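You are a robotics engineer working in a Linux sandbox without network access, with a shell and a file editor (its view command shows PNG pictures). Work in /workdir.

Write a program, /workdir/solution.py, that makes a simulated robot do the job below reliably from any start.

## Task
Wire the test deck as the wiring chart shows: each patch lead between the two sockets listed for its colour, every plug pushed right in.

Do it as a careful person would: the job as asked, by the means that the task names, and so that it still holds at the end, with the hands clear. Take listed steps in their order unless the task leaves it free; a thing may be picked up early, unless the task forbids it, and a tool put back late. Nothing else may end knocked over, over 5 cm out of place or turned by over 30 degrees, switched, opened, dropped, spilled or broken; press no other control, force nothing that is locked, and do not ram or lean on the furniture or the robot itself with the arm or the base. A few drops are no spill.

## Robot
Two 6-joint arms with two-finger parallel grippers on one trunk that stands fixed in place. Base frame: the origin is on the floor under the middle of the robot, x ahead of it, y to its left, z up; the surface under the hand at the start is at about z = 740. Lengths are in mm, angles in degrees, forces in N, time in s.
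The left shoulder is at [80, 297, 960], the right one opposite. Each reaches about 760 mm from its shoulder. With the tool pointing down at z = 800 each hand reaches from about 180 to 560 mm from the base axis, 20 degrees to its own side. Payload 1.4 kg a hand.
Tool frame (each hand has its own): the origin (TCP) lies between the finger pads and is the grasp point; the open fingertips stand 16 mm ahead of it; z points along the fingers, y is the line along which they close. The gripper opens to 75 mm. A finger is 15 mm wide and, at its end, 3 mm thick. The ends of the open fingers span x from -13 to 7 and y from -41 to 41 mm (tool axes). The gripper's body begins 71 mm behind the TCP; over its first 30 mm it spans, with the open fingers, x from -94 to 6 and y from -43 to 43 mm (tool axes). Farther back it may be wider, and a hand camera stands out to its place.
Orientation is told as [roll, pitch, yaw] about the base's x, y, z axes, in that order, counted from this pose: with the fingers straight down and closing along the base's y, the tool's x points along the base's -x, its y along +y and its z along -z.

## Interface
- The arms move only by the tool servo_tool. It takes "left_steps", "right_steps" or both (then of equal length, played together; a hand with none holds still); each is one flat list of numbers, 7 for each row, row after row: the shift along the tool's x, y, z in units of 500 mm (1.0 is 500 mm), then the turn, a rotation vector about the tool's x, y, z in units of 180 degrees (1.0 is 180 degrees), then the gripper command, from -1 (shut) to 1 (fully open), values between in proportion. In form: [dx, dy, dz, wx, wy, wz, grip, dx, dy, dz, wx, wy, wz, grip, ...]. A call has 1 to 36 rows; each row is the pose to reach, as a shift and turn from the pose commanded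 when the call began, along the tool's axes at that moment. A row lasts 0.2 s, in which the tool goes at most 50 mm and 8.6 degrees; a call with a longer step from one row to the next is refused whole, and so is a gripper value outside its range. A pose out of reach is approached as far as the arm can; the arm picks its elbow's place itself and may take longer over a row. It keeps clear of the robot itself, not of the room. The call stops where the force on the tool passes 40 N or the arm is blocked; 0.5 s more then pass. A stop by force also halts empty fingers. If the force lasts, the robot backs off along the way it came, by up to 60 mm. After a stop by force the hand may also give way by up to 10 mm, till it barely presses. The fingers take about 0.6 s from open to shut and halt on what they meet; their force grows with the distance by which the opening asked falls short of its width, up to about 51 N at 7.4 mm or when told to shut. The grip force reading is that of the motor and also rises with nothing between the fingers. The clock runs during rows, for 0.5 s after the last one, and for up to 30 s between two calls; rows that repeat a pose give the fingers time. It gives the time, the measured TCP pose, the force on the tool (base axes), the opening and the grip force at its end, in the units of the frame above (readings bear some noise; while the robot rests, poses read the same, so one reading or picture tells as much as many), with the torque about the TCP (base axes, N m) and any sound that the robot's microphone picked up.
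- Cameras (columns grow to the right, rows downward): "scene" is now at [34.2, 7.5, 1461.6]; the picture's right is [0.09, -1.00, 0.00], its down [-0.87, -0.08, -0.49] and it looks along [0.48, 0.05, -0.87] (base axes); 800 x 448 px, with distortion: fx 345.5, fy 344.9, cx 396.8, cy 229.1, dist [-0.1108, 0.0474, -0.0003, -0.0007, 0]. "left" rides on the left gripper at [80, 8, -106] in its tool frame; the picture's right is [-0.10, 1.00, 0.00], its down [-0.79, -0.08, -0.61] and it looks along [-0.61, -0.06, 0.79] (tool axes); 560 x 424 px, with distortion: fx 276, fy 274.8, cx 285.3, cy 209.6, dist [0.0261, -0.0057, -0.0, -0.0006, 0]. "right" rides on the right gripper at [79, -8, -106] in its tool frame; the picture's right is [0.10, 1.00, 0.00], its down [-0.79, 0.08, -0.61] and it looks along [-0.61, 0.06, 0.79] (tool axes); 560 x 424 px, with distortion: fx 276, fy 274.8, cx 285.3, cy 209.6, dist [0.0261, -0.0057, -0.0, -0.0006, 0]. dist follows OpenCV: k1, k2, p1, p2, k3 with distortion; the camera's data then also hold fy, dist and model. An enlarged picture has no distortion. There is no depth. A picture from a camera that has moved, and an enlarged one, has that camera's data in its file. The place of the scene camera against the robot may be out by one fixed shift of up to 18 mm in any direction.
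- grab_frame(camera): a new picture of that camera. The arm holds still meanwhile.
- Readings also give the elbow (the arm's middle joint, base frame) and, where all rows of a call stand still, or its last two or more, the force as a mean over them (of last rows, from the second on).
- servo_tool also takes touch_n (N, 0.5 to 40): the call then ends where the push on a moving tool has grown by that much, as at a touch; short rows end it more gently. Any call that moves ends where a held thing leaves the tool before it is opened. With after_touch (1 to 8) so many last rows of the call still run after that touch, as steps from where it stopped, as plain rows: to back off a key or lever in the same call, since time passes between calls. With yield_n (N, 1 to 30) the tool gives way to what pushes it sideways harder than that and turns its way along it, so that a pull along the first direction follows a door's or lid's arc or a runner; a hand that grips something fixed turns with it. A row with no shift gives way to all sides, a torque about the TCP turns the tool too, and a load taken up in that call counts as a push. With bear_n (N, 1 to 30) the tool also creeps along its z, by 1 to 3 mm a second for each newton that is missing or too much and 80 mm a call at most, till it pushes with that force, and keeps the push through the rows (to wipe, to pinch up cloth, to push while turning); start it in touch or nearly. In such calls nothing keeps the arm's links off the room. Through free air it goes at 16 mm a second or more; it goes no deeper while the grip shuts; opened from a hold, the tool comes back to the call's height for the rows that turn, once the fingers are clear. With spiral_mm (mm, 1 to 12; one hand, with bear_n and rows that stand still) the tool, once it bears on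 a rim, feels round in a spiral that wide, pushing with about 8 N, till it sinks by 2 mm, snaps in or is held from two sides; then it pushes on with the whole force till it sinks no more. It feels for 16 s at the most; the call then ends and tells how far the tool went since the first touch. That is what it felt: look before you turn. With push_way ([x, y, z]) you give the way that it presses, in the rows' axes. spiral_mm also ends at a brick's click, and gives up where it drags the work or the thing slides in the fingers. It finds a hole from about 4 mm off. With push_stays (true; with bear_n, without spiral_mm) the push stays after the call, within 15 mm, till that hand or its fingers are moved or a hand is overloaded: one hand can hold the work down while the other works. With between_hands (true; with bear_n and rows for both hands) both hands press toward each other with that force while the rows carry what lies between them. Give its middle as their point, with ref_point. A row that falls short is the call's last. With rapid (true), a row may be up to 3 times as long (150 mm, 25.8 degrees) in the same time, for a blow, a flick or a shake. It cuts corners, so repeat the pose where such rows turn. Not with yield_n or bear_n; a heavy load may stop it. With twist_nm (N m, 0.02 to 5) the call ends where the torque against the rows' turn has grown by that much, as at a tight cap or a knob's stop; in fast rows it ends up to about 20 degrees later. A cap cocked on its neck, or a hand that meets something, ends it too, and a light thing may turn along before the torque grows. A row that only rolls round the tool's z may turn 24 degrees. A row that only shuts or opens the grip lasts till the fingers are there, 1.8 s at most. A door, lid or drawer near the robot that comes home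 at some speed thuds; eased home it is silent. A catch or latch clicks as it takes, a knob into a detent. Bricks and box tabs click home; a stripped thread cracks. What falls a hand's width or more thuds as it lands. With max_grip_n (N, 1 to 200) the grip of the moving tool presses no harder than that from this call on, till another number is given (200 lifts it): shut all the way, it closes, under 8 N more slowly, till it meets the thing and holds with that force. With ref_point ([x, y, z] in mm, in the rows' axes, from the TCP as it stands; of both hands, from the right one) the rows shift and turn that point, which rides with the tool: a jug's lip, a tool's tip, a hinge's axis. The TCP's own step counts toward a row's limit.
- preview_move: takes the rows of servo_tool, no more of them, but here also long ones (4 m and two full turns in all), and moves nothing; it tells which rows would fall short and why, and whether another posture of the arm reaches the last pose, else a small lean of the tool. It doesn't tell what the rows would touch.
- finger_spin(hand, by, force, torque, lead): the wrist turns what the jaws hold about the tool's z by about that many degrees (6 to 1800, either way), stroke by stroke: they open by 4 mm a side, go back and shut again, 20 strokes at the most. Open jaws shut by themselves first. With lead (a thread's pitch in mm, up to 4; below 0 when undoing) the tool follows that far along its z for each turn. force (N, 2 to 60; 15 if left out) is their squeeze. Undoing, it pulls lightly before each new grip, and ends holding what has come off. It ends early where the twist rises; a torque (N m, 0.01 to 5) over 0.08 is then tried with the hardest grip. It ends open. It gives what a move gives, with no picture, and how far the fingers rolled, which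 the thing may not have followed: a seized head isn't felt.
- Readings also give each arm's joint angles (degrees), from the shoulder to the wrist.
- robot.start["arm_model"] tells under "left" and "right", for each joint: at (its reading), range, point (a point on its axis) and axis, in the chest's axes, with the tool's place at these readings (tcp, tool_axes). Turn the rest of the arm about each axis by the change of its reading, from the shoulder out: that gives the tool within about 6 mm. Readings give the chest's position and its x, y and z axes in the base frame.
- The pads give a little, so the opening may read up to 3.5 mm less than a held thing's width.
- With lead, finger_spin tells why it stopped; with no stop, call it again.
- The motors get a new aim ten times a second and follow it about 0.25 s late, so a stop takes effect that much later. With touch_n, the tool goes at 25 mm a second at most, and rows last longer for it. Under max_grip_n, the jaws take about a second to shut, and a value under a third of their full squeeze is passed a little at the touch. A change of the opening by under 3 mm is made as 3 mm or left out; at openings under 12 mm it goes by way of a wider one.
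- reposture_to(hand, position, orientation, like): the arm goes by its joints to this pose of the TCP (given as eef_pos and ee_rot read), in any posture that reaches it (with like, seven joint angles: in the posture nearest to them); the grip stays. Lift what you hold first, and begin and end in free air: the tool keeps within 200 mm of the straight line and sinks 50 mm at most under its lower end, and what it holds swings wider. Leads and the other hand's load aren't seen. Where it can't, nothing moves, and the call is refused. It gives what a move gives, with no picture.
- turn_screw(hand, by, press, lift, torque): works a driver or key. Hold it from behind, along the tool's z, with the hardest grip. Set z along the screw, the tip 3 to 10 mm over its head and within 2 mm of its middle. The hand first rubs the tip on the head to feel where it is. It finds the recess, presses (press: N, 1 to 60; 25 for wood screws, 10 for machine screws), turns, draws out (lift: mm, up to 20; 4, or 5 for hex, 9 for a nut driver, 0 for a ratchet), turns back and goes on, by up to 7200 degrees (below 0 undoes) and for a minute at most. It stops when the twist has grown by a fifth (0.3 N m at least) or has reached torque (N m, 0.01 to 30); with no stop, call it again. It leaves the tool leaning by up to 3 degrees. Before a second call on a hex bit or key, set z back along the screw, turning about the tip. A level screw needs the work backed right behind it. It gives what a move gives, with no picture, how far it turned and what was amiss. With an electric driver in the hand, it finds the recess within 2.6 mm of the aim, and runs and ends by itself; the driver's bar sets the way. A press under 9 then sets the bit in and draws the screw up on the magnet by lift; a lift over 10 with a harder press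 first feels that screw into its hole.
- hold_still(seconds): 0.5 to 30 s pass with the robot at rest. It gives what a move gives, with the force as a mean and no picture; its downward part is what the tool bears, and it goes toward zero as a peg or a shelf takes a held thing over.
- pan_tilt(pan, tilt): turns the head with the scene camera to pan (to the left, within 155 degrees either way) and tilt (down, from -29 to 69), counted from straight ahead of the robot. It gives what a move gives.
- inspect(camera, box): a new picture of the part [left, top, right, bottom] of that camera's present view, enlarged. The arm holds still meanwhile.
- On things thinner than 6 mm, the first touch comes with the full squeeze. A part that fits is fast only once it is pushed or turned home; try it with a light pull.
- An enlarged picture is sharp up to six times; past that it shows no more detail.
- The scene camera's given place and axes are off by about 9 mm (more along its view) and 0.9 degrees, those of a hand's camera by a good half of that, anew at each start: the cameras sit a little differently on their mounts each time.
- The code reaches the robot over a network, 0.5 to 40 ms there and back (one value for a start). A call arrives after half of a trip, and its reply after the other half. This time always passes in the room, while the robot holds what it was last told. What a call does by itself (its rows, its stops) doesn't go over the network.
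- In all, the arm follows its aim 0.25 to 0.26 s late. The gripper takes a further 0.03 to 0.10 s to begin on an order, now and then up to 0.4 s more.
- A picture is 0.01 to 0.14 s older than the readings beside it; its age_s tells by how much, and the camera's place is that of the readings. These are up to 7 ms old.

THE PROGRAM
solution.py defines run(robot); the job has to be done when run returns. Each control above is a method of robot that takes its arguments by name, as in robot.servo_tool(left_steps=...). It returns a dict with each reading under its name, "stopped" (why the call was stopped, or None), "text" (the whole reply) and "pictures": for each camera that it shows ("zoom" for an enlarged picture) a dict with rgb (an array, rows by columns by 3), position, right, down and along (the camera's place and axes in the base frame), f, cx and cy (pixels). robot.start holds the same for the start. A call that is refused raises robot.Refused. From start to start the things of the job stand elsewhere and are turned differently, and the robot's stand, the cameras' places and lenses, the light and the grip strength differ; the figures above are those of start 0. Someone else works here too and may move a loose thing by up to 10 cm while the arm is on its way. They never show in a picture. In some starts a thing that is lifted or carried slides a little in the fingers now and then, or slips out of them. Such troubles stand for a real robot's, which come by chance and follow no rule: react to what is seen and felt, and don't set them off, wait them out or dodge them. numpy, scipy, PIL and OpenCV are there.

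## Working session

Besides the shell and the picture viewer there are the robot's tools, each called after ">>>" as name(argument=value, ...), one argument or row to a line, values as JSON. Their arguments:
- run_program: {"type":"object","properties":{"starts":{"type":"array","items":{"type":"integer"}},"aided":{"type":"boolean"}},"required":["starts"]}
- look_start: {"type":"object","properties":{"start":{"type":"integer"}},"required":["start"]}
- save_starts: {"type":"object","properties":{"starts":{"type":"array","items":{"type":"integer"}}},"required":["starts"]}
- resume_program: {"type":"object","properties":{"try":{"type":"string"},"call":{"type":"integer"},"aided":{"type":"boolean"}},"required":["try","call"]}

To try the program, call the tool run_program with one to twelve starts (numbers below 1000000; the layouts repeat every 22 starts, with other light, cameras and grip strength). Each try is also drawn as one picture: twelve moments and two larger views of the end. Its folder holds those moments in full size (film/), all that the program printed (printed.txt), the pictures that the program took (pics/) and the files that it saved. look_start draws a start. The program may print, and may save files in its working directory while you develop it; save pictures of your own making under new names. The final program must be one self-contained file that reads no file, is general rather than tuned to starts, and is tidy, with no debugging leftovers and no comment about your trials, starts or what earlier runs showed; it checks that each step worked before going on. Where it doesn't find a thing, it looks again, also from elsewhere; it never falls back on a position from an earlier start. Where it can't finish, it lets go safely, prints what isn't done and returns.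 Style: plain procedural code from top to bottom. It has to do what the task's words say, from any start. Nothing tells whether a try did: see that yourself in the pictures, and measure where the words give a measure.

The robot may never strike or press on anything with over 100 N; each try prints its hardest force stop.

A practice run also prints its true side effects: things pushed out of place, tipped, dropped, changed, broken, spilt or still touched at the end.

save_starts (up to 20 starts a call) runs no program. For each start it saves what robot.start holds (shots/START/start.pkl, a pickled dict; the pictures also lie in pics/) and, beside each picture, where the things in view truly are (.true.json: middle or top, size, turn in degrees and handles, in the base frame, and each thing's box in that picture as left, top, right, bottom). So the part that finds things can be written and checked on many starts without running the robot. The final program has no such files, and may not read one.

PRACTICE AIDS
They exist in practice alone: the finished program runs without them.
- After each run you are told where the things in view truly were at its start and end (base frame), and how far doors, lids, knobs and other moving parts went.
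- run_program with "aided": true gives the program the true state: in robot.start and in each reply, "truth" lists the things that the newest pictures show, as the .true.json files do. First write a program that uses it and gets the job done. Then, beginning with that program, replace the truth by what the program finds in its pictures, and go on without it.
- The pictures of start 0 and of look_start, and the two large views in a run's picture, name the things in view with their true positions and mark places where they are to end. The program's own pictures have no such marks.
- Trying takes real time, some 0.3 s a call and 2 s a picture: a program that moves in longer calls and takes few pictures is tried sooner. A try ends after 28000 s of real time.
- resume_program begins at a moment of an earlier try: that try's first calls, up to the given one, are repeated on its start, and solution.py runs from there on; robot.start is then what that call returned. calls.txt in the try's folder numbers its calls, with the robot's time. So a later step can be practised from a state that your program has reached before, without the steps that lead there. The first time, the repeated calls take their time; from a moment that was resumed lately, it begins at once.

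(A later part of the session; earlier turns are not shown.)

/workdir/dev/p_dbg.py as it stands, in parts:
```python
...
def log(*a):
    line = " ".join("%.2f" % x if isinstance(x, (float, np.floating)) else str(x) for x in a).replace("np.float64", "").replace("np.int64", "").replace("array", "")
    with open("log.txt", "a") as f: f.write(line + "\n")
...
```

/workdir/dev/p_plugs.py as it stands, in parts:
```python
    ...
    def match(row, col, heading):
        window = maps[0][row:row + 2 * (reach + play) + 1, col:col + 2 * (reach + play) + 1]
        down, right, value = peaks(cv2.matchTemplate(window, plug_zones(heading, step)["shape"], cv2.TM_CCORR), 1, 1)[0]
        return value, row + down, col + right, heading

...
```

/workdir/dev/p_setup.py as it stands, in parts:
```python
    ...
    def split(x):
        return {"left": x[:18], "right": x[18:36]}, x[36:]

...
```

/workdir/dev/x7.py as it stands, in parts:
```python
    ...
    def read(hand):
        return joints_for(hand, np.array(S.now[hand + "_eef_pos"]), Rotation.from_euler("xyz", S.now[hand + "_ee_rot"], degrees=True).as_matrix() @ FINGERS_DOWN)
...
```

>>> run_program(
  starts=[34,35,36,37,38,40,41,42,43],
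  aided=true,
)

```text
start 34: the program ran to its end; ended at 3360 s after 1734 calls; force stops 0; side effects: none; picture: runs/031_start34/film.png
truly, at the start (base frame, mm): blue patch lead middle [482.0, 497.0, 750.0]; blue banana plug middle [389.0, 464.0, 746.0], turned -52.0 degrees; blue banana plug middle [420.0, 423.0, 746.0], turned -52.0 degrees; red patch lead middle [421.0, 404.0, 743.0]; red banana plug middle [323.0, 389.0, 746.0], turned -66.0 degrees; red banana plug middle [344.0, 341.0, 746.0], turned -66.0 degrees; white patch lead middle [477.0, -209.0, 743.0]; white banana plug middle [383.0, -178.0, 746.0], turned -93.0 degrees; white banana plug middle [380.0, -229.0, 746.0], turned -93.0 degrees; yellow patch lead middle [369.0, -291.0, 743.0]; yellow banana plug middle [292.0, -227.0, 746.0], turned -114.0 degrees; yellow banana plug middle [271.0, -274.0, 746.0], turned -114.0 degrees; purple patch lead middle [704.0, 388.0, 743.0]; purple banana plug middle [618.0, 438.0, 746.0], turned -105.0 degrees; purple banana plug middle [604.0, 388.0, 746.0], turned -105.0 degrees; black patch lead middle [639.0, 306.0, 743.0]
truly, at the end (base frame, mm): blue patch lead middle [351.0, -94.0, 771.0]; blue banana plug middle [375.0, -89.0, 781.0], turned 17.0 degrees; blue banana plug middle [317.0, -84.0, 749.0], turned -179.0 degrees; red patch lead middle [461.0, 126.0, 805.0]; red banana plug middle [475.0, 175.0, 781.0], turned 110.0 degrees; red banana plug middle [375.0, 131.0, 781.0], turned -70.0 degrees; white patch lead middle [460.0, 180.0, 812.0]; white banana plug middle [375.0, 175.0, 781.0], turned -82.0 degrees; white banana plug middle [475.0, 131.0, 781.0], turned -172.0 degrees; yellow patch lead middle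 [458.0, 30.0, 807.0]; yellow banana plug middle [475.0, 43.0, 783.0], turned 58.0 degrees; yellow banana plug middle [375.0, -1.0, 781.0], turned 139.0 degrees; purple patch lead middle [518.0, 26.0, 805.0]; purple banana plug middle [475.0, -45.0, 781.0], turned -146.0 degrees; purple banana plug middle [475.0, 87.0, 781.0], turned -176.0 degrees; black patch lead middle [431.0, 269.0, 791.0]
Not done: the blue lead isn't in socket 8.

start 35: the program ran to its end; ended at 2707 s after 1541 calls; force stops 6, the hardest at 45 N; side effects: none; picture: runs/031_start35/film.png
truly, at the start (base frame, mm): blue patch lead middle [448.0, 320.0, 743.0]; blue banana plug middle [361.0, 368.0, 746.0], turned -104.0 degrees; blue banana plug middle [348.0, 318.0, 746.0], turned -104.0 degrees; red patch lead middle [352.0, 172.0, 743.0]; red banana plug middle [277.0, 145.0, 746.0], turned -79.0 degrees; red banana plug middle [286.0, 94.0, 746.0], turned -79.0 degrees; white patch lead middle [497.0, -329.0, 743.0]; white banana plug middle [413.0, -276.0, 746.0], turned -107.0 degrees; white banana plug middle [397.0, -326.0, 746.0], turned -107.0 degrees; yellow patch lead middle [381.0, -340.0, 743.0]; yellow banana plug middle [288.0, -296.0, 746.0], turned -75.0 degrees; yellow banana plug middle [302.0, -346.0, 746.0], turned -75.0 degrees; purple patch lead middle [711.0, 273.0, 744.0]; purple banana plug middle [615.0, 300.0, 746.0], turned -89.0 degrees; purple banana plug middle [615.0, 246.0, 746.0], turned -90.0 degrees; black patch lead middle [633.0, 229.0, 743.0]
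truly, at the end (base frame, mm): blue patch lead middle [412.0, -251.0, 817.0]; blue banana plug middle [375.0, -189.0, 781.0], turned -103.0 degrees; blue banana plug middle [403.0, -244.0, 746.0], turned -96.0 degrees; red patch lead middle [371.0, 81.0, 792.0]; red banana plug middle [329.0, 189.0, 746.0], turned 136.0 degrees; red banana plug middle [473.0, 76.0, 793.0], turned -91.0 degrees; white patch lead middle [465.0, 64.0, 824.0]; white banana plug middle [475.0, 31.0, 781.0], turned -123.0 degrees; white banana plug middle [375.0, 75.0, 781.0], turned -77.0 degrees; yellow patch lead middle [463.0, -111.0, 797.0]; yellow banana plug middle [375.0, -101.0, 781.0], turned -107.0 degrees; yellow banana plug middle [475.0, -57.0, 781.0], turned -160.0 degrees; purple patch lead middle [482.0, -104.0, 800.0]; purple banana plug middle [475.0, -13.0, 781.0], turned 119.0 degrees; purple banana plug middle [475.0, -145.0, 781.0], turned -170.0 degrees; black patch lead middle [439.0, 144.0, 793.0]
Not done: the red lead isn't in socket 2.
Not done: the red lead isn't in socket 11.
Not done: the blue lead isn't in socket 8.

start 36: the program did not end by itself; ended at 870 s after 529 calls; force stops 0; side effects: pc green lead a is still touched; pc green lead is still touched; picture: runs/031_start36/film.png
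truly, at the start (base frame, mm): blue patch lead middle [404.0, 392.0, 743.0]; blue banana plug middle [305.0, 398.0, 746.0], turned -79.0 degrees; blue banana plug middle [315.0, 348.0, 746.0], turned -79.0 degrees; red patch lead middle [534.0, 345.0, 743.0]; red banana plug middle [437.0, 325.0, 746.0], turned -63.0 degrees; red banana plug middle [460.0, 279.0, 746.0], turned -65.0 degrees; white patch lead middle [484.0, -265.0, 743.0]; white banana plug middle [403.0, -244.0, 746.0], turned -99.0 degrees; white banana plug middle [394.0, -295.0, 746.0], turned -99.0 degrees; yellow patch lead middle [375.0, -336.0, 743.0]; yellow banana plug middle [275.0, -330.0, 746.0], turned -76.0 degrees; yellow banana plug middle [287.0, -380.0, 746.0], turned -76.0 degrees; purple patch lead middle [658.0, 399.0, 743.0]; purple banana plug middle [565.0, 432.0, 746.0], turned -93.0 degrees; purple banana plug middle [560.0, 365.0, 746.0], turned -84.0 degrees; black patch lead middle [626.0, 275.0, 743.0]
truly, at the end (base frame, mm): blue patch lead middle [404.0, 392.0, 743.0]; blue banana plug middle [305.0, 398.0, 746.0], turned -79.0 degrees; blue banana plug middle [315.0, 348.0, 746.0], turned -79.0 degrees; red patch lead middle [448.0, 130.0, 800.0]; red banana plug middle [375.0, 81.0, 781.0], turned -72.0 degrees; red banana plug middle [475.0, 125.0, 781.0], turned -132.0 degrees; white patch lead middle [484.0, -265.0, 743.0]; white banana plug middle [403.0, -244.0, 746.0], turned -99.0 degrees; white banana plug middle [394.0, -295.0, 746.0], turned -99.0 degrees; yellow patch lead middle [433.0, -30.0, 802.0]; yellow banana plug middle [475.0, -7.0, 781.0], turned -136.0 degrees; yellow banana plug middle [375.0, -51.0, 781.0], turned -105.0 degrees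; purple patch lead middle [517.0, -21.0, 805.0]; purple banana plug middle [475.0, -95.0, 781.0], turned 164.0 degrees; purple banana plug middle [475.0, 37.0, 781.0], turned -155.0 degrees; black patch lead middle [572.0, 352.0, 743.0]

start 37: the program ran to its end; ended at 2668 s after 1345 calls; force stops 0; side effects: none; picture: runs/031_start37/film.png
truly, at the start (base frame, mm): blue patch lead middle [334.0, 343.0, 743.0]; blue banana plug middle [240.0, 375.0, 746.0], turned -94.0 degrees; blue banana plug middle [236.0, 324.0, 746.0], turned -94.0 degrees; red patch lead middle [350.0, 216.0, 743.0]; red banana plug middle [264.0, 265.0, 746.0], turned -104.0 degrees; red banana plug middle [251.0, 215.0, 746.0], turned -104.0 degrees; white patch lead middle [430.0, -316.0, 742.0]; white banana plug middle [360.0, -310.0, 746.0], turned -81.0 degrees; white banana plug middle [368.0, -361.0, 746.0], turned -81.0 degrees; yellow patch lead middle [375.0, -444.0, 743.0]; yellow banana plug middle [286.0, -399.0, 746.0], turned -102.0 degrees; yellow banana plug middle [275.0, -449.0, 746.0], turned -102.0 degrees; purple patch lead middle [678.0, 280.0, 743.0]; purple banana plug middle [607.0, 349.0, 746.0], turned -119.0 degrees; purple banana plug middle [581.0, 304.0, 746.0], turned -119.0 degrees; black patch lead middle [570.0, 185.0, 743.0]
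truly, at the end (base frame, mm): blue patch lead middle [259.0, -218.0, 808.0]; blue banana plug middle [325.0, -189.0, 781.0], turned 32.0 degrees; blue banana plug middle [258.0, -280.0, 746.0], turned -117.0 degrees; red patch lead middle [383.0, 84.0, 795.0]; red banana plug middle [325.0, 31.0, 781.0], turned -71.0 degrees; red banana plug middle [425.0, 75.0, 781.0], turned -110.0 degrees; white patch lead middle [317.0, 86.0, 782.0]; white banana plug middle [243.0, 118.0, 746.0], turned -104.0 degrees; white banana plug middle [325.0, 75.0, 784.0], turned 15.0 degrees; yellow patch lead middle [400.0, -112.0, 810.0]; yellow banana plug middle [325.0, -101.0, 781.0], turned -129.0 degrees; yellow banana plug middle [425.0, -57.0, 781.0], turned -130.0 degrees; purple patch lead middle [463.0, -87.0, 831.0]; purple banana plug middle [425.0, -145.0, 781.0], turned -136.0 degrees; purple banana plug middle [425.0, -13.0, 781.0], turned -50.0 degrees; black patch lead middle [396.0, 166.0, 805.0]
Not done: the blue lead isn't in socket 8.
Not done: the white lead isn't in socket 3.

start 38: the program ran to its end; ended at 2333 s after 1248 calls; force stops 0; side effects: none; picture: runs/031_start38/film.png
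truly, at the start (base frame, mm): blue patch lead middle [437.0, 231.0, 743.0]; blue banana plug middle [367.0, 302.0, 746.0], turned -120.0 degrees; blue banana plug middle [341.0, 257.0, 746.0], turned -120.0 degrees; red patch lead middle [399.0, 169.0, 742.0]; red banana plug middle [314.0, 214.0, 746.0], turned -84.0 degrees; red banana plug middle [320.0, 163.0, 746.0], turned -84.0 degrees; white patch lead middle [385.0, -358.0, 743.0]; white banana plug middle [310.0, -332.0, 746.0], turned -112.0 degrees; white banana plug middle [291.0, -380.0, 746.0], turned -112.0 degrees; yellow patch lead middle [471.0, -383.0, 743.0]; yellow banana plug middle [377.0, -349.0, 746.0], turned -94.0 degrees; yellow banana plug middle [373.0, -401.0, 746.0], turned -94.0 degrees; purple patch lead middle [574.0, 330.0, 743.0]; purple banana plug middle [479.0, 304.0, 746.0], turned -60.0 degrees; purple banana plug middle [505.0, 259.0, 746.0], turned -60.0 degrees; black patch lead middle [558.0, 158.0, 743.0]
truly, at the end (base frame, mm): blue patch lead middle [383.0, -275.0, 781.0]; blue banana plug middle [425.0, -239.0, 781.0], turned 97.0 degrees; blue banana plug middle [325.0, -239.0, 781.0], turned -118.0 degrees; red patch lead middle [398.0, 2.0, 797.0]; red banana plug middle [425.0, 25.0, 784.0], turned -170.0 degrees; red banana plug middle [325.0, -19.0, 781.0], turned 71.0 degrees; white patch lead middle [391.0, -3.0, 795.0]; white banana plug middle [425.0, -19.0, 781.0], turned 107.0 degrees; white banana plug middle [325.0, 25.0, 781.0], turned -110.0 degrees; yellow patch lead middle [404.0, -156.0, 799.0]; yellow banana plug middle [325.0, -151.0, 781.0], turned 158.0 degrees; yellow banana plug middle [425.0, -107.0, 781.0], turned 22.0 degrees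; purple patch lead middle [427.0, -136.0, 797.0]; purple banana plug middle [425.0, -195.0, 781.0], turned -170.0 degrees; purple banana plug middle [425.0, -63.0, 781.0], turned 150.0 degrees; black patch lead middle [395.0, 109.0, 797.0]

start 40: the program ran to its end; ended at 2752 s after 1486 calls; force stops 2, the hardest at 40 N; side effects: none; picture: runs/031_start40/film.png
truly, at the start (base frame, mm): blue patch lead middle [407.0, 447.0, 743.0]; blue banana plug middle [310.0, 466.0, 746.0], turned -86.0 degrees; blue banana plug middle [314.0, 414.0, 746.0], turned -86.0 degrees; red patch lead middle [476.0, 320.0, 743.0]; red banana plug middle [377.0, 329.0, 746.0], turned -80.0 degrees; red banana plug middle [386.0, 278.0, 746.0], turned -81.0 degrees; white patch lead middle [372.0, -236.0, 743.0]; white banana plug middle [302.0, -166.0, 746.0], turned -120.0 degrees; white banana plug middle [276.0, -211.0, 746.0], turned -120.0 degrees; yellow patch lead middle [518.0, -343.0, 743.0]; yellow banana plug middle [439.0, -282.0, 746.0], turned -113.0 degrees; yellow banana plug middle [419.0, -330.0, 746.0], turned -113.0 degrees; purple patch lead middle [739.0, 368.0, 743.0]; black patch lead middle [656.0, 340.0, 743.0]; black banana plug middle [573.0, 379.0, 746.0], turned -87.0 degrees; orange patch lead middle [689.0, -169.0, 743.0]
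truly, at the end (base frame, mm): blue patch lead middle [448.0, -124.0, 794.0]; blue banana plug middle [375.0, -89.0, 781.0], turned -130.0 degrees; blue banana plug middle [475.0, -89.0, 781.0], turned -174.0 degrees; red patch lead middle [454.0, 120.0, 803.0]; red banana plug middle [375.0, 131.0, 781.0], turned -71.0 degrees; red banana plug middle [475.0, 175.0, 781.0], turned 16.0 degrees; white patch lead middle [428.0, 180.0, 808.0]; white banana plug middle [375.0, 175.0, 781.0], turned -99.0 degrees; white banana plug middle [475.0, 131.0, 781.0], turned -70.0 degrees; yellow patch lead middle [463.0, -10.0, 814.0]; yellow banana plug middle [375.0, -1.0, 781.0], turned -62.0 degrees; yellow banana plug middle [475.0, 43.0, 781.0], turned 71.0 degrees; purple patch lead middle [463.0, 23.0, 806.0]; purple banana plug middle [475.0, 87.0, 781.0], turned 40.0 degrees; purple banana plug middle [475.0, -45.0, 781.0], turned 43.0 degrees; black patch lead middle [447.0, 245.0, 797.0]

start 41: the program did not end by itself; ended at 1890 s after 1088 calls; force stops 0; side effects: pc white lead a is still touched; pc white lead is still touched; picture: runs/031_start41/film.png
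truly, at the start (base frame, mm): blue patch lead middle [426.0, 490.0, 743.0]; blue banana plug middle [338.0, 537.0, 746.0], turned -103.0 degrees; blue banana plug middle [327.0, 486.0, 746.0], turned -103.0 degrees; red patch lead middle [434.0, 359.0, 743.0]; red banana plug middle [365.0, 430.0, 746.0], turned -119.0 degrees; red banana plug middle [338.0, 386.0, 746.0], turned -122.0 degrees; white patch lead middle [526.0, -168.0, 743.0]; white banana plug middle [455.0, -149.0, 746.0], turned -106.0 degrees; white banana plug middle [441.0, -198.0, 746.0], turned -106.0 degrees; yellow patch lead middle [428.0, -233.0, 743.0]; yellow banana plug middle [352.0, -167.0, 746.0], turned -113.0 degrees; yellow banana plug middle [332.0, -215.0, 746.0], turned -113.0 degrees; purple patch lead middle [704.0, 444.0, 743.0]; purple banana plug middle [621.0, 500.0, 746.0], turned -109.0 degrees; purple banana plug middle [604.0, 451.0, 746.0], turned -109.0 degrees; black patch lead middle [720.0, 350.0, 744.0]
truly, at the end (base frame, mm): blue patch lead middle [420.0, 457.0, 743.0]; blue banana plug middle [339.0, 537.0, 746.0], turned -114.0 degrees; blue banana plug middle [320.0, 400.0, 746.0], turned -80.0 degrees; red patch lead middle [514.0, 181.0, 804.0]; red banana plug middle [525.0, 225.0, 781.0], turned 161.0 degrees; red banana plug middle [425.0, 181.0, 781.0], turned -72.0 degrees; white patch lead middle [367.0, 185.0, 850.0]; white banana plug middle [352.0, 190.0, 918.0], turned 0.0 degrees; white banana plug middle [330.0, 247.0, 748.0], turned -21.0 degrees; yellow patch lead middle [471.0, 86.0, 832.0]; purple patch lead middle [439.0, 164.0, 790.0]; purple banana plug middle [357.0, 246.0, 753.0], turned 114.0 degrees; black patch lead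 middle [720.0, 350.0, 744.0]; black banana plug middle [621.0, 355.0, 746.0], turned -109.0 degrees; orange patch lead middle [671.0, -130.0, 743.0]; orange banana plug middle [566.0, -135.0, 746.0], turned -62.0 degrees

start 42: the program ran to its end; ended at 3728 s after 2057 calls; force stops 4, the hardest at 46 N; side effects: pc white lead a on the floor; pc white lead b on the floor; picture: runs/031_start42/film.png
truly, at the start (base frame, mm): blue patch lead middle [457.0, 419.0, 743.0]; blue banana plug middle [359.0, 402.0, 746.0], turned -65.0 degrees; blue banana plug middle [381.0, 355.0, 746.0], turned -65.0 degrees; red patch lead middle [419.0, 223.0, 743.0]; red banana plug middle [334.0, 224.0, 746.0], turned -95.0 degrees; red banana plug middle [330.0, 172.0, 746.0], turned -95.0 degrees; white patch lead middle [427.0, -278.0, 743.0]; white banana plug middle [346.0, -220.0, 746.0], turned -111.0 degrees; white banana plug middle [328.0, -269.0, 746.0], turned -111.0 degrees; yellow patch lead middle [525.0, -344.0, 743.0]; yellow banana plug middle [435.0, -332.0, 746.0], turned -57.0 degrees; yellow banana plug middle [463.0, -374.0, 746.0], turned -58.0 degrees; purple patch lead middle [725.0, 419.0, 743.0]; purple banana plug middle [628.0, 444.0, 746.0], turned -89.0 degrees; purple banana plug middle [629.0, 392.0, 746.0], turned -89.0 degrees; black patch lead middle [689.0, 316.0, 743.0]
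truly, at the end (base frame, mm): blue patch lead middle [502.0, -142.0, 800.0]; blue banana plug middle [425.0, -139.0, 781.0], turned 38.0 degrees; blue banana plug middle [525.0, -139.0, 784.0], turned 115.0 degrees; red patch lead middle [491.0, 126.0, 794.0]; red banana plug middle [425.0, 81.0, 781.0], turned -68.0 degrees; red banana plug middle [525.0, 125.0, 784.0], turned -132.0 degrees; white patch lead middle [189.0, -301.0, 10.0]; white banana plug middle [329.0, -244.0, 6.0], turned -87.0 degrees; yellow patch lead middle [368.0, -142.0, 780.0]; yellow banana plug middle [389.0, -180.0, 746.0], turned 8.0 degrees; yellow banana plug middle [426.0, -52.0, 789.0], turned 152.0 degrees; purple patch lead middle [446.0, -90.0, 783.0]; purple banana plug middle [342.0, 1.0, 748.0], turned 35.0 degrees; purple banana plug middle [525.0, -95.0, 781.0], turned -79.0 degrees; black patch lead middle [498.0, 190.0, 804.0]; black banana plug middle [425.0, 169.0, 781.0], turned -65.0 degrees
Not done: the yellow lead isn't in socket 5.
Not done: the purple lead isn't in socket 4.
Not done: the white lead isn't in socket 10.
Not done: the white lead isn't in socket 3.

start 43: the program ran to its end; ended at 2070 s after 1152 calls; force stops 0; side effects: none; picture: runs/031_start43/film.png
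truly, at the start (base frame, mm): blue patch lead middle [479.0, 336.0, 743.0]; blue banana plug middle [401.0, 398.0, 746.0], turned -113.0 degrees; blue banana plug middle [380.0, 350.0, 746.0], turned -113.0 degrees; red patch lead middle [410.0, 248.0, 743.0]; red banana plug middle [324.0, 286.0, 746.0], turned -107.0 degrees; red banana plug middle [309.0, 237.0, 746.0], turned -107.0 degrees; white patch lead middle [384.0, -281.0, 743.0]; white banana plug middle [301.0, -226.0, 746.0], turned -108.0 degrees; white banana plug middle [285.0, -275.0, 746.0], turned -108.0 degrees; yellow patch lead middle [495.0, -328.0, 743.0]; yellow banana plug middle [425.0, -253.0, 746.0], turned -103.0 degrees; yellow banana plug middle [413.0, -303.0, 746.0], turned -103.0 degrees; purple patch lead middle [708.0, 377.0, 743.0]; purple banana plug middle [618.0, 419.0, 746.0], turned -100.0 degrees; purple banana plug middle [609.0, 368.0, 746.0], turned -100.0 degrees; black patch lead middle [612.0, 327.0, 743.0]
truly, at the end (base frame, mm): blue patch lead middle [437.0, -190.0, 805.0]; blue banana plug middle [475.0, -139.0, 781.0], turned 72.0 degrees; blue banana plug middle [375.0, -139.0, 781.0], turned -99.0 degrees; red patch lead middle [434.0, 127.0, 795.0]; red banana plug middle [375.0, 81.0, 781.0], turned -77.0 degrees; red banana plug middle [475.0, 125.0, 781.0], turned -125.0 degrees; white patch lead middle [434.0, 99.0, 802.0]; white banana plug middle [475.0, 81.0, 781.0], turned 111.0 degrees; white banana plug middle [375.0, 125.0, 781.0], turned -134.0 degrees; yellow patch lead middle [466.0, -40.0, 803.0]; yellow banana plug middle [375.0, -51.0, 781.0], turned -105.0 degrees; yellow banana plug middle [475.0, -7.0, 781.0], turned -56.0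 degrees; purple patch lead middle [472.0, -14.0, 793.0]; purple banana plug middle [475.0, -95.0, 781.0], turned 171.0 degrees; purple banana plug middle [475.0, 37.0, 781.0], turned 124.0 degrees; black patch lead middle [445.0, 195.0, 804.0]
```

```bash
cd /workdir && python3 dev/sm.py 031 -b
```

```text
== 031_start34 [438. 62. 772.] -0.43 1734 7072.06 missing [8] steps 33
pur #70 l12r15 c16(184,321,w166) |-4,6,103 p3.1 RG |0,6,7 >.!
pur #125 r12 c5(-126,-34,w202) |11,13,81 p2.6 RG |2,6,10 >..!
red #230 l12 c7(-131,172,w148) |7,5,82 p2.7 RG |1,5,8 >.!
gre #412 r12r-15 c17(181,-356,w196) SB#420 the right hand can't reach [ 614. -294. 798
gre #436 r0r-15 c6(-120,-170,w270) |-3,6,89 p2.9 |-3,11,11 p2.7 RG |-2,4,10 >ff. >f..!
gre #514 r12r15 c10(-60,-215,w212) |-5,11,103 p2.7 RG |-1,6,10 >ff. >ff.! SB#572 the right hand can't reach [473. 30. 861.]
blu #790 r-12 c27(-107,-42,w310) |-0,10,78 p2.7 |5,7,10 >ff. >ff. |5,7,10 >f.!
blu #870 r0 c0(-58,-220,w158) |6,6,80 p2.9 RG |-3,12,12 p2.9 RG |-1,6,12 >ff. SB#935 the hand's camera couldn't make out the dec
blu #948 UNPLUG RG^^^ |0,6,13 >ff. >ff. |0,6,13 >ff. >ff.!
blu #1027 r0 c0(-127,-227,w168) |1,5,95 p2.9 |-1,5,11 >ff. SB#1070 the hand's camera couldn't make out the de
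blu #1083 UNPLUG RG^^^^ |2,7,31 p2.7 |1,7,10 >ff. >ff. |1,7,10 >.!
blu #1162 UNPLUG RG^^^ |2,7,12 >ff. >ff. |2,7,12 >ff. >f.!
bla #1301 l0 c1(-104,272,w152) |2,8,89 p2.7 |5,6,7 SB#1331 the hand's camera couldn't make out the de
bla #1344 l-12 c9(-77,256,w62) |1,5,82 p2.7 |0,6,9 SB#1374 the hand's camera couldn't make out the de
bla #1387 l0 c0(-90,242,w240) |2,6,89 p2.9 |-3,6,9 SB#1418 the hand's camera couldn't make out the de
bla #1432 UNPLUG RG^^ |-1,5,10 >.!
bla #1464 UNPLUG RG^^ |1,5,10 >!
bla #1495 l12r-15 c9(-121,143,w224) |-4,7,101 p2.7 |-3,13,9 p2.6 RG |0,7,10 SB#1544 the hand's camera couldn't make out the de
ora #1685 l12 c13(-122,146,w148) |4,5,88 p2.9 RG |0,9,10 >ff.!
== 031_start35 [431.7 -38.5  -0.83 1541 5437.14 missing [2, 8, 11] steps 34
pur #141 r0 c8(-92,-245,w258) |9,10,81 p2.6 RG |2,4,6 SB#177 the right hand can't reach [486. -12. 825.]
pur #190 r0 c1(-136,-214,w268) |7,8,77 p2.9 RG |-2,7,7 >..!
red #293 l0 c0(-92,257,w54) |1,6,90 p2.9 |-2,6,11 >. >.....^^^^^^ SB#352 its plug is stuck
red #362 UNPLUG RG^^^ SB#372 a move was stopped
red #419 l0 c14(-146,-54,w208) SB#430 a move was stopped
red #440 l0 c0(-80,238,w160) SB#453 a move was stopped
red #493 l12 c14(-132,-37,w128) SB#506 a move was stopped
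yel #520 r0 c0(-132,-259,w198) |0,9,91 p2.6 |-0,9,10 >ff. >.!
yel #581 r0 c0(-144,-160,w204) |6,7,81 p2.6 RG |-0,9,10 >.!
gre #646 r12 c3(130,-356,w176) |-2,8,102 p2.9 |-2,11,12 SB#684 something is in the left hand's way
whi #890 l0 c24(-122,244,w208) SB#898 its plug isn't between the fingers
blu #1037 r0 c0(-109,-270,w172) |1,6,90 p2.6 |-1,6,10 SB#1068 the hand's camera couldn't make out the de
blu #1081 r0 c0(-110,-276,w270) |1,6,89 p2.6 |-1,7,12 SB#1111 the hand's camera couldn't make out the de
blu #1124 r0 c0(-96,-279,w132) |1,6,90 p2.6 |-2,7,11 SB#1155 the hand's camera couldn't make out the de
blu #1168 r0 c0(-100,-265,w108) |4,8,112 p2.6 RG |-0,5,12 SB#1202 the hand's camera couldn't make out the de
blu #1215 r0 c0(-103,-266,w110) |4,8,111 p3.1 RG |-3,7,12 SB#1250 the hand's camera couldn't make out the de
blu #1263 r0 c0(-116,-251,w258) |4,9,87 p2.6 RG |-4,9,11 SB#1297 the hand's camera couldn't make out the de
ora #1419 r0 c3(18,-242,w106) |1,7,91 p2.6 |-0,8,11 >ff. >ff!
ora #1478 r12 c28(-86,-203,w274) |-6,3,102 p2.6 RG |3,3,11 >ff. >f.!
== 031_start36 [429.4 34.  -0.19 steps 10
pur #121 r12 c9(-127,-30,w192) |9,17,86q34 p3.0 RG |-0,6,10 >.!
yel #279 r0 c0(-131,-393,w192) |1,6,91 p2.6 |-1,6,11 >ff. >f!
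gre #399 r12r15 c19(179,-410,w160) SB#403 the right hand can't reach [ 605. -384. 771
gre #442 r0 c0(-131,-171,w272) |1,6,90 p2.9 |3,4,9 >ff. >f.!
== 031_start37 [366.9 -27.6  0.68 1345 5718.69 missing [3, 8] steps 30
yel #319 r0 c0(-85,-365,w168) |0,4,91 p3.2 |-2,6,13 >ff. >ff. |-2,5,13 >ff. >ff. |-2,6,13 >..!
gre #533 r0r15 c7(-87,-239,w216) |-2,8,89 p2.9 |-2,10,13 >ff. >f..!
whi #660 l12 c23(-120,-19,w58) |-2,8,102 p3.2 |-1,10,8q34 >ff. >f..!
whi #724 UNPLUG RG^^ |-0,2,11 >..!
whi #757 UNPLUG RG^^ |-0,6,11 >..!
whi #790 UNPLUG RG^^ |1,5,13 >ff. >.....^^ |1,1,16 >!
whi #856 UNPLUG RG^^ |0,4,11 >..!
blu #972 r-12r15 c11(-114,-328,w304) |-2,6,90 p2.9 |-3,9,13 SB#1003 the hand's camera couldn't make out the de
blu #1016 r-12 c3(-109,-320,w174) |0,6,84 p3.2 |-1,6,13 SB#1046 the hand's camera couldn't make out the de
== 031_start38 [372.9 -86.8  -0.42 1248 5116.67 missing [] steps 28
pur #110 r12r15 c14(-139,89,w298) |-4,11,102 p2.6 RG |-1,6,10 >ff. >ff.!
pur #178 r12 c7(-122,-192,w244) |-1,7,102 p2.6 |-1,8,11 >ff. >ff. |-1,8,10 >f.!
red #307 UNPLUG RG^^ |1,6,12 >.!
red #339 UNPLUG RG^^ |0,6,12 >.!
red #372 UNPLUG RG^^ |2,4,12 >.!
yel #504 UNPLUG RG^^ |3,6,13 >!
yel #535 UNPLUG RG^^ |1,5,10 >!
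yel #566 UNPLUG RG^^ |0,6,11 >!
gre #675 r12 c3(208,-333,w158) |-6,7,103 p2.6 RG |-2,7,9 >.!
gre #729 UNPLUG RG^^^ |1,6,12 >.!
ora #1201 r0 c0(-44,-260,w282) |7,8,76 p10.4 RG |-1,8,8 >!
== 031_start40 [432. 47.9  -0.36 1486 5517.66 missing [] steps 31
pur #137 UNPLUG RG^^ |1,4,13 >ff.!
pur #174 l12 c3(-132,-16,w140) |5,8,87 p3.0 RG |-2,8,13 >.!
red #274 l0 c1(-151,189,w162) |5,5,75 p2.9 RG |-2,6,13 >f..!
gre #519 r0 c2(-91,-296,w242) |1,11,90 p2.9 RG |1,7,13 >ff. >f.!
whi #586 l12 c36(-118,-233,w150) SB#595 the left hand can't reach [ 313. -190. 817.
whi #604 l12 c36(-120,-234,w156) SB#612 something is in the left hand's way
whi #642 l0 c0(-135,-41,w92) |0,12,90 p2.9 RG |-2,7,11 >..!
whi #695 l0 c3(-95,261,w150) |8,6,73 p2.9 RG |2,6,10 >..!
blu #779 r0 c2(-150,-61,w292) |0,10,91 p3.1 |2,8,12 >ff. >ff. |1,8,13 >ff. >ff. |1,8,13 >.!
blu #892 r0 c0(-86,-247,w134) |1,7,91 p2.9 |1,5,13 SB#922 the hand's camera couldn't make out the dec
blu #935 r0 c0(-134,-287,w282) |1,9,90 p2.9 |1,8,13 SB#965 the hand's camera couldn't make out the dec
blu #978 r0 c0(-125,-294,w302) |1,8,90 p3.0 |2,6,13 SB#1008 the hand's camera couldn't make out the de
blu #1021 r-12 c6(-114,-289,w322) |0,8,81 p3.0 |1,8,13 SB#1051 the hand's camera couldn't make out the de
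blu #1064 r-12r15 c17(-114,-289,w334) |-4,8,83 p3.1 |-4,12,14 p2.9 RG |2,6,13 SB#1112 the hand's camera couldn't make out the de
bla #1237 l0 c0(-118,216,w194) |2,8,90 p2.9 |3,4,11 SB#1267 the hand's camera couldn't make out the de
ora #1408 UNPLUG RG^^ |1,5,11 >!
== 031_start41 [469.9 90.2  0.39 steps 26
pur #91 r0 c0(-163,-226,w234) |2,8,92 p3.0 |-1,9,12 SB#120 the right hand can't reach [519. -25. 842.]
pur #135 r0 c0(-130,-220,w288) |2,5,92 p3.0 |-0,6,11 SB#165 the right hand can't reach [519. -24. 838.]
pur #180 r0 c0(-138,-143,w172) |2,7,92 p3.0 |-1,7,13 SB#210 the right hand can't reach [519. -25. 840.]
pur #225 r0 c0(-157,-157,w204) |1,6,90 p3.0 |-1,7,11 SB#254 the right hand can't reach [519. -25. 839.]
pur #269 l12 c8(-136,-102,w130) |1,3,119 p11.5 |0,-2,9 p3.0 RG |-3,4,9 >..!
pur #336 r0r-15 c25(-109,-12,w324) |-1,4,81 p3.0 |-1,4,11 SB#363 the right hand can't reach [518. -24. 837.]
pur #376 r12 c17(-153,-7,w262) |-2,8,101 p3.0 |-0,11,12 SB#403 the right hand can't reach [518. -24. 843.]
red #466 l0 c4(-125,201,w140) |8,6,71 p3.0 RG |-2,6,10 >..!
yel #590 l12 c7(-125,130,w150) SB#598 its plug isn't between the fingers
yel #611 l0 c2(-153,132,w122) |7,6,77 p3.0 RG |-1,8,10 >f.!
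gre #677 r12X c44(113,-373,w174) SB#688 the right hand can't reach [ 587. -282. 809
gre #774 l12 c12(-127,25,w148) |-1,6,94 p3.0 |-3,8,11 SB#801 the left hand can't reach [516. 31. 841.]
gre #814 l0 c6(-158,42,w78) |1,6,88 p3.0 |-0,4,10 SB#841 the left hand can't reach [518. 29. 837.]
gre #853 l0 c0(-130,39,w86) |4,7,84 p3.3 RG |-2,10,13 SB#884 the left hand can't reach [516. 31. 843.]
gre #896 l0r15 c26(-109,27,w72) |0,7,80 p3.0 |-1,7,9 SB#923 the left hand can't reach [518. 29. 840.]
gre #935 UNPLUG RG^^ |0,1,12 >!
whi #1040 UNPLUG RG^^^ |0,5,11 >..!
whi #1074 UNPLUG RG^^^
== 031_start42 [480.3 23.9  -0.99 2057 7669.55 missing [3, 4, 5, 10] steps 47
pur #143 l12 c9(-133,-77,w146) |5,10,87 p2.6 RG |-0,5,11 SB#175 the left hand can't reach [528. 50. 838.]
pur #187 l0 c0(-133,-13,w96) |6,6,74 p2.9 RG |-2,8,11 SB#219 the left hand can't reach [527. 51. 841.]
pur #232 l12r15 c31(-113,-8,w152) |5,15,86 p2.6 RG |0,6,10 SB#266 the left hand can't reach [528. 49. 839.]
pur #279 l0r15 c16(-111,-13,w56) |2,6,73 p2.6 |3,3,11 SB#306 the left hand can't reach [530. 46. 836.]
pur #318 l-12 c26(-107,-15,w48) |0,7,76 p2.6 |-1,8,11 SB#346 the left hand can't reach [528. 50. 840.]
yel #551 UNPLUG RG^^ |2,2,9 >!
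yel #583 l0 c0(-150,18,w98) |0,7,91 p2.9 |-1,7,11 SB#610 the left hand can't reach [527. 6. 839.]
yel #622 l-12 c3(-113,50,w24) |0,2,76 p2.9 |1,1,9 SB#649 the left hand can't reach [528. 5. 834.]
yel #661 l12 c3(-125,73,w178) |-1,9,101 p2.6 |-2,9,11 SB#688 the left hand can't reach [527. 7. 842.]
yel #701 l12 c8(-122,46,w198) |-6,14,100 p2.6 RG |-2,9,13 SB#732 the left hand can't reach [526. 8. 842.]
yel #745 UNPLUG RG^^ |0,3,13 >!
gre #792 r12 c3(106,-350,w174) |-4,8,103 p2.6 |-2,12,11 p2.6 RG |-2,5,12 >ff. >ff. |-2,5,11 >ff!
gre #892 r0 c6(-111,-282,w226) |0,13,76 p2.6 RG |3,5,11 SB#923 the right hand can't reach [528. -41. 838.]
gre #935 r0 c9(-142,-273,w266) |1,14,67 p2.6 RG |-0,7,12 SB#966 the right hand can't reach [526. -38. 840.]
gre #979 r0 c9(-142,-259,w262) |2,16,90q32 p4.6 RG |-4,6,19 >f...^^ |1,-3,105q31 p6.1 RG |-1,6,11q31 SB#1056 the right hand can't reach [544. -47. 818.
gre #1069 r0 c1(-138,-220,w252) |5,7,82 p2.6 RG |-2,11,12 SB#1101 the right hand can't reach [526. -37. 843.
gre #1113 r0 c0(-123,-231,w290) |2,6,87 p2.6 |-1,7,12 >ff. >..!
whi #1260 r0XC c61(28,-464,w144) SB#1262 it wasn't where it had been seen
whi #1296 r-12XC c61(-283,-476,w72) SB#1298 it wasn't where it had been seen
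whi #1332 r0XC c62(11,-464,w144) SB#1334 it wasn't where it had been seen
whi #1368 l0bXC c78(-279,608,w48) SB#1370 it wasn't where it had been seen
whi #1404 r0XC c61(-281,-571,w96) SB#1406 it wasn't where it had been seen
whi #1440 r0r15XC c65(96,-479,w84) SB#1442 it wasn't where it had been seen
blu #1476 r0 c17(-133,-56,w288) SB#1487 a move was stopped
blu #1498 r0r-15 c27(-117,-182,w286) SB#1509 a move was stopped
blu #1570 r0 c16(-140,-246,w266) |0,4,82 p2.6 |-1,5,12 >ff. >ff..!
bla #1645 l12 c3(120,287,w204) |-5,9,102 p2.6 RG |-1,6,11 >.!
ora #1759 r12 c3(99,-269,w198) |-3,4,101 p2.6 |-3,10,12 >ff. >f.!
ora #1821 r0 c6(-132,-207,w282) SB#1825 it wasn't where it had been seen
ora #1835 r-12 c39(-132,-207,w282) SB#1837 it wasn't where it had been seen
ora #1847 r12 c63(-132,-207,w282) SB#1855 its plug isn't between the fingers
ora #1865 UNPLUG RG^^^ |0,5,13 >f. >ff. |0,5,13 >f. >ff.!
ora #1944 r-12 c3(-120,-172,w294) SB#1952 its plug isn't between the fingers
ora #1965 UNPLUG RG^^^ |1,5,13 >.!
ora #1998 r0 c0(-135,-142,w280) |-3,10,90 p2.9 |2,11,11 >ff. >f.!
== 031_start43 [432.7 18.1  0.22 1152 4402.61 missing [] steps 22
pur #91 l0 c0(-139,53,w98) |1,5,90 p2.8 |-1,6,6 SB#124 the left hand can't reach [488. 45. 827.]
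pur #189 UNPLUG RG^^^ |-0,2,11 >.!
pur #225 UNPLUG RG^^^ |2,3,11 >.!
pur #261 r0r-15 c6(-116,-12,w278) |-3,10,89 p2.5 |0,11,10 p2.5 RG |1,5,12 >.!
yel #472 r0 c3(-90,-249,w224) |6,11,77 p2.8 RG |-1,10,11 >f.!
gre #587 r0 c4(-79,-289,w246) |0,11,91 p2.8 RG |0,6,10 >.!
whi #660 l0 c6(-155,6,w74) |2,6,91 p2.5 |-1,6,12 >ff. >ff. |-1,6,12 >.!
blu #812 r0 c6(-165,-55,w250) |-8,7,118 p2.5 RG |4,-2,10 p2.8 RG |-3,5,10 >.!
ora #1047 r12 c3(126,-288,w192) |-6,7,104 p2.8 RG |-1,5,10 >f..!
ora #1101 r12r-15 c29(-85,-204,w280) |-4,6,101 p2.8 RG |-1,7,11 >f..!
```

```bash
cd /workdir && for s in 36 41; do tail -3 runs/031_start$s/trace.txt | cut -c1-160; tail -2 runs/031_start$s/calls.txt; tail -3 runs/031_start$s/printed.txt; tail -2 runs/031_start$s/log.txt | cut -c1-100; done; free -m; du -sh runs; df -h . | tail -1; cat /sys/fs/cgroup/memory.max /sys/fs/cgroup/memory.peak 2>/dev/null; cat /sys/fs/cgroup/memory.events 2>/dev/null; dmesg 2>/dev/null | tail -5
```

```text
      miss [-0.9  0.7 -1.6]
#528 t870.3 r1438 l n10 show_plug p[ 320.5  -47.5 1001. ] e[  24.4  -10.6 -127. ] F[ 0.2  0.8 -1.3] op23.8 gf0   
      miss [-1.   0.2  2.9]
528 870.3 s servo_tool
529 870.3 s inspect
   pin 2.60 [0.6 0.6 0.7]
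   turned 2.90 11.50 6.40 [-2.4, -0.1, -0.2] [ 0.8 -0.1  0.1]
      miss [-1.9 -0.7 -3.1]
#1087 t1889.7 r3349 r n19 show_plug p[319.4 145.  995.2] e[-29.2  -8.7 137.4] F[-1.1 -3.8 -2.1] op24.1 gf0   
      miss [0.6 1.9 2.7]
1087 1889.7 s servo_tool
1088 1889.8 s inspect
   pull 14 [ -1.9   0.8 -14.4] [-0.4, 0.2, -15.3] None
   pull 20 [-1.4  0.4 23.7] [-0.8, 0.2, -0.9] pop
               total        used        free      shared  buff/cache   available
Mem:            3984         366        2949          13         909        3618
Swap:              0           0           0
6.9G	runs
/dev/vda        252G  8.4G   73G  11% /
```

```bash
cd /workdir && python3 - <<'EOF'
import re,glob
# last insertion per colour: pushes
for s,cols in ((34,['yellow']),(37,['white']),(38,['red']),(42,['blue','red'])):
    steps=re.split(r'\n(?=[a-z]+ t=)',open(f'runs/031_start{s}/log.txt').read())
    for c in cols:
        st=[x for x in steps if x.startswith(c)]
        for x in st[-1:]:
            print(s,x.split('\n')[0][:60]); print('\n'.join(l[:90] for l in x.split('\n') if re.match(r'   (push|open|own|in )',l))[-520:])
EOF
```

```text
34 yellow t=573 #351 left -24 15 False True find_plugs cost 43.
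   own #382 [ 0.  -0.4 -0.7  0.   0. ] 0.35
   in [-0.6 -1.5 -4.1] [2.5, -1.1, 3.5]
   push 14 [ -1.4  -0.2 -11.1] [0.3, -1.1, 11.7] None
   push 23 [ -1.6  -0.1 -14.8] [-3.4, 0.8, 20.7] None
   push 30 [ -0.9  -4.6 -20.3] [-6.4, 3.4, 30.7] None
   push 30 [ -0.3  -5.8 -24. ] [-7.0, 3.5, 30.3] snap
   push 2 [  0.2  -5.5 -20.7] [-2.4, 0.9, 7.3] None
   open [-0.4, 0.4, 6.7]
37 white t=1730 #856 UNPLUG
   own #874 [ 0.   0.3 -0.2  0.   2. ] 0.33
   in [-0.5  0.2 -3.7] [0.4, -0.6, 1.0]
   push 14 [ -0.1   0.2 -12.2] [-2.0, 1.6, 12.9] None
   push 23 [ -0.4  -0.3 -14.9] [-2.8, 3.0, 23.0] None
   push 30 [ -0.7  -0.2 -19.7] [-6.0, 6.2, 29.0] snap
   push 2 [ -0.   -0.5 -14.5] [-0.6, 0.3, 3.4] None
   open [0.2, -0.1, -0.1]
38 red t=772 #407 left -12 -15 False True find_plugs cost 28.11
   own #439 [ 0.  -0.1  0.1  0.   0. ] 0.43
   in [-0.8 -1.1 -3.6] [0.1, -0.4, -0.8]
   push 14 [ -1.5  -0.4 -11.4] [-1.6, 1.1, 11.4] None
   push 23 [ -0.8  -2.3 -15.5] [-3.8, 3.1, 22.2] None
   push 30 [  0.3  -6.  -21.8] [-5.3, 4.3, 29.8] snap
   push 2 [  0.5  -5.2 -19. ] [-0.1, 0.8, 8.0] None
   open [0.2, -0.2, 1.6]
42 blue t=2704 #1570 right 0 0 False True find_plugs cost 16.04
   own #1601 [ 0.   0.3 -2.8  0.  -1. ] 0.43
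   in [-0.4  0.6  1.8] [4.5, 1.5, 2.7]
   push 14 [-0.8 -0.6 -0.3] [0.3, -0.6, 12.3] None
   push 2 [-0.9 -1.3  1. ] [-1.2, -0.2, 4.7] None
   own #1614 [ 0.   1.1 -1.5  0.   2. ] 0.36
   in [0.5 1.1 3.7] [3.6, 0.4, 4.6]
   push 14 [-1.6  3.5 -9.1] [-1.1, -0.6, 12.1] None
   push 23 [ -1.3   3.7 -13.4] [-5.5, -2.3, 20.9] None
   push 30 [  2.1   1.1 -18.9] [-6.7, -2.6, 30.2] snap
   push 2 [  1.9   0.2 -14.8] [-1.4, -0.6, 8.5] None
   open [-1.4, -1.0, 5.9]
42 red t=691 #428 left 0 0 False True find_plugs cost 0.00 [-15
   own #461 [ 0.  -0.2  2.5  0.   1. ] 0.40
   in [ 0.6 -1.  -5.4] [1.0, -0.9, 0.5]
   push 14 [ -0.7  -1.9 -15.3] [0.3, 0.4, 10.6] None
   push 23 [ -1.2  -2.8 -19.1] [-6.6, 3.0, 20.7] None
   push 30 [ -0.1  -5.3 -23.7] [-6.3, 2.8, 29.3] snap
   push 2 [ -0.1  -5.1 -19.8] [0.2, 0.4, 9.3] None
   open [-1.0, 0.0, -0.3]
```

```bash
cd /workdir && cat > dev/unp.py <<'EOF'
import re,glob,sys,cv2,numpy as np
ims=[]
for d in sorted(glob.glob(f'runs/{sys.argv[1]}*')):
    L=open(d+'/log.txt').read().split('\n'); last=None
    for i,l in enumerate(L):
        if 'UNPLUG' in l:
            c=l.split()[0]; n=int(l.split()[2][1:])
            if c==last and '-a' not in sys.argv: continue
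            last=c
            f=[x for x in sorted(glob.glob(d+f'/f_*_{c}.jpg')) if int(x.split('f_')[-1][:4])<=n][-1]
            print(d[-2:],n,L[i-1][9:70])
            im=cv2.resize(cv2.imread(f)[40:420,80:720],(480,285)); cv2.putText(im,d[-2:]+f.split('/')[-1][1:-4],(5,275),0,0.7,(0,255,255),2); ims.append(im)
while len(ims)%4: ims.append(ims[0]*0)
cv2.imwrite('dev/v.png',np.vstack([np.hstack(ims[i:i+4]) for i in range(0,min(len(ims),20),4)]))
EOF
python3 dev/unp.py 031
```

```text
34 948 blue 0.40 388,-158 w308 c0.18 | 0.21 447,-187 w344 c0.00 | 0.
34 1432 black 0.47 349,270 w270 c0.00 | 0.17 452,261 w38 c0.04 | 0.16
35 362 red 
37 724 white 0.80 237,120 w178 c0.00 | 0.27 301,151 w190 c0.02 | 0.2
38 307 red 0.92 242,46 w176 c0.00 | 0.19 282,39 w136 c0.07
38 504 yellow 0.90 241,-233 w204 c0.01 | 0.19 286,-213 w200 c0.14
38 729 green 0.87 267,-266 w248 c0.17 | 0.18 283,-227 w246 c0.05
40 137 purple 
40 1408 orange 0.91 335,231 w96 c0.10 | 0.21 344,185 w134 c0.07
41 935 green 0.51 363,107 w44 c0.14 | 0.24 383,83 w180 c0.27 | 0.22 
41 1040 white 0.47 377,343 w58 c0.00 | 0.31 281,159 w86 c0.26 | 0.24 
42 551 yellow 0.95 388,93 w78 c0.16 | 0.31 393,15 w292 c0.16 | 0.23 
42 1865 orange 0.90 346,-182 w288 c0.11 | 0.22 393,-7 w164 c0.22 | 0.
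43 189 purple 0.84 338,3 w280 c0.11 | 0.11 343,35 w28 c0.29
```

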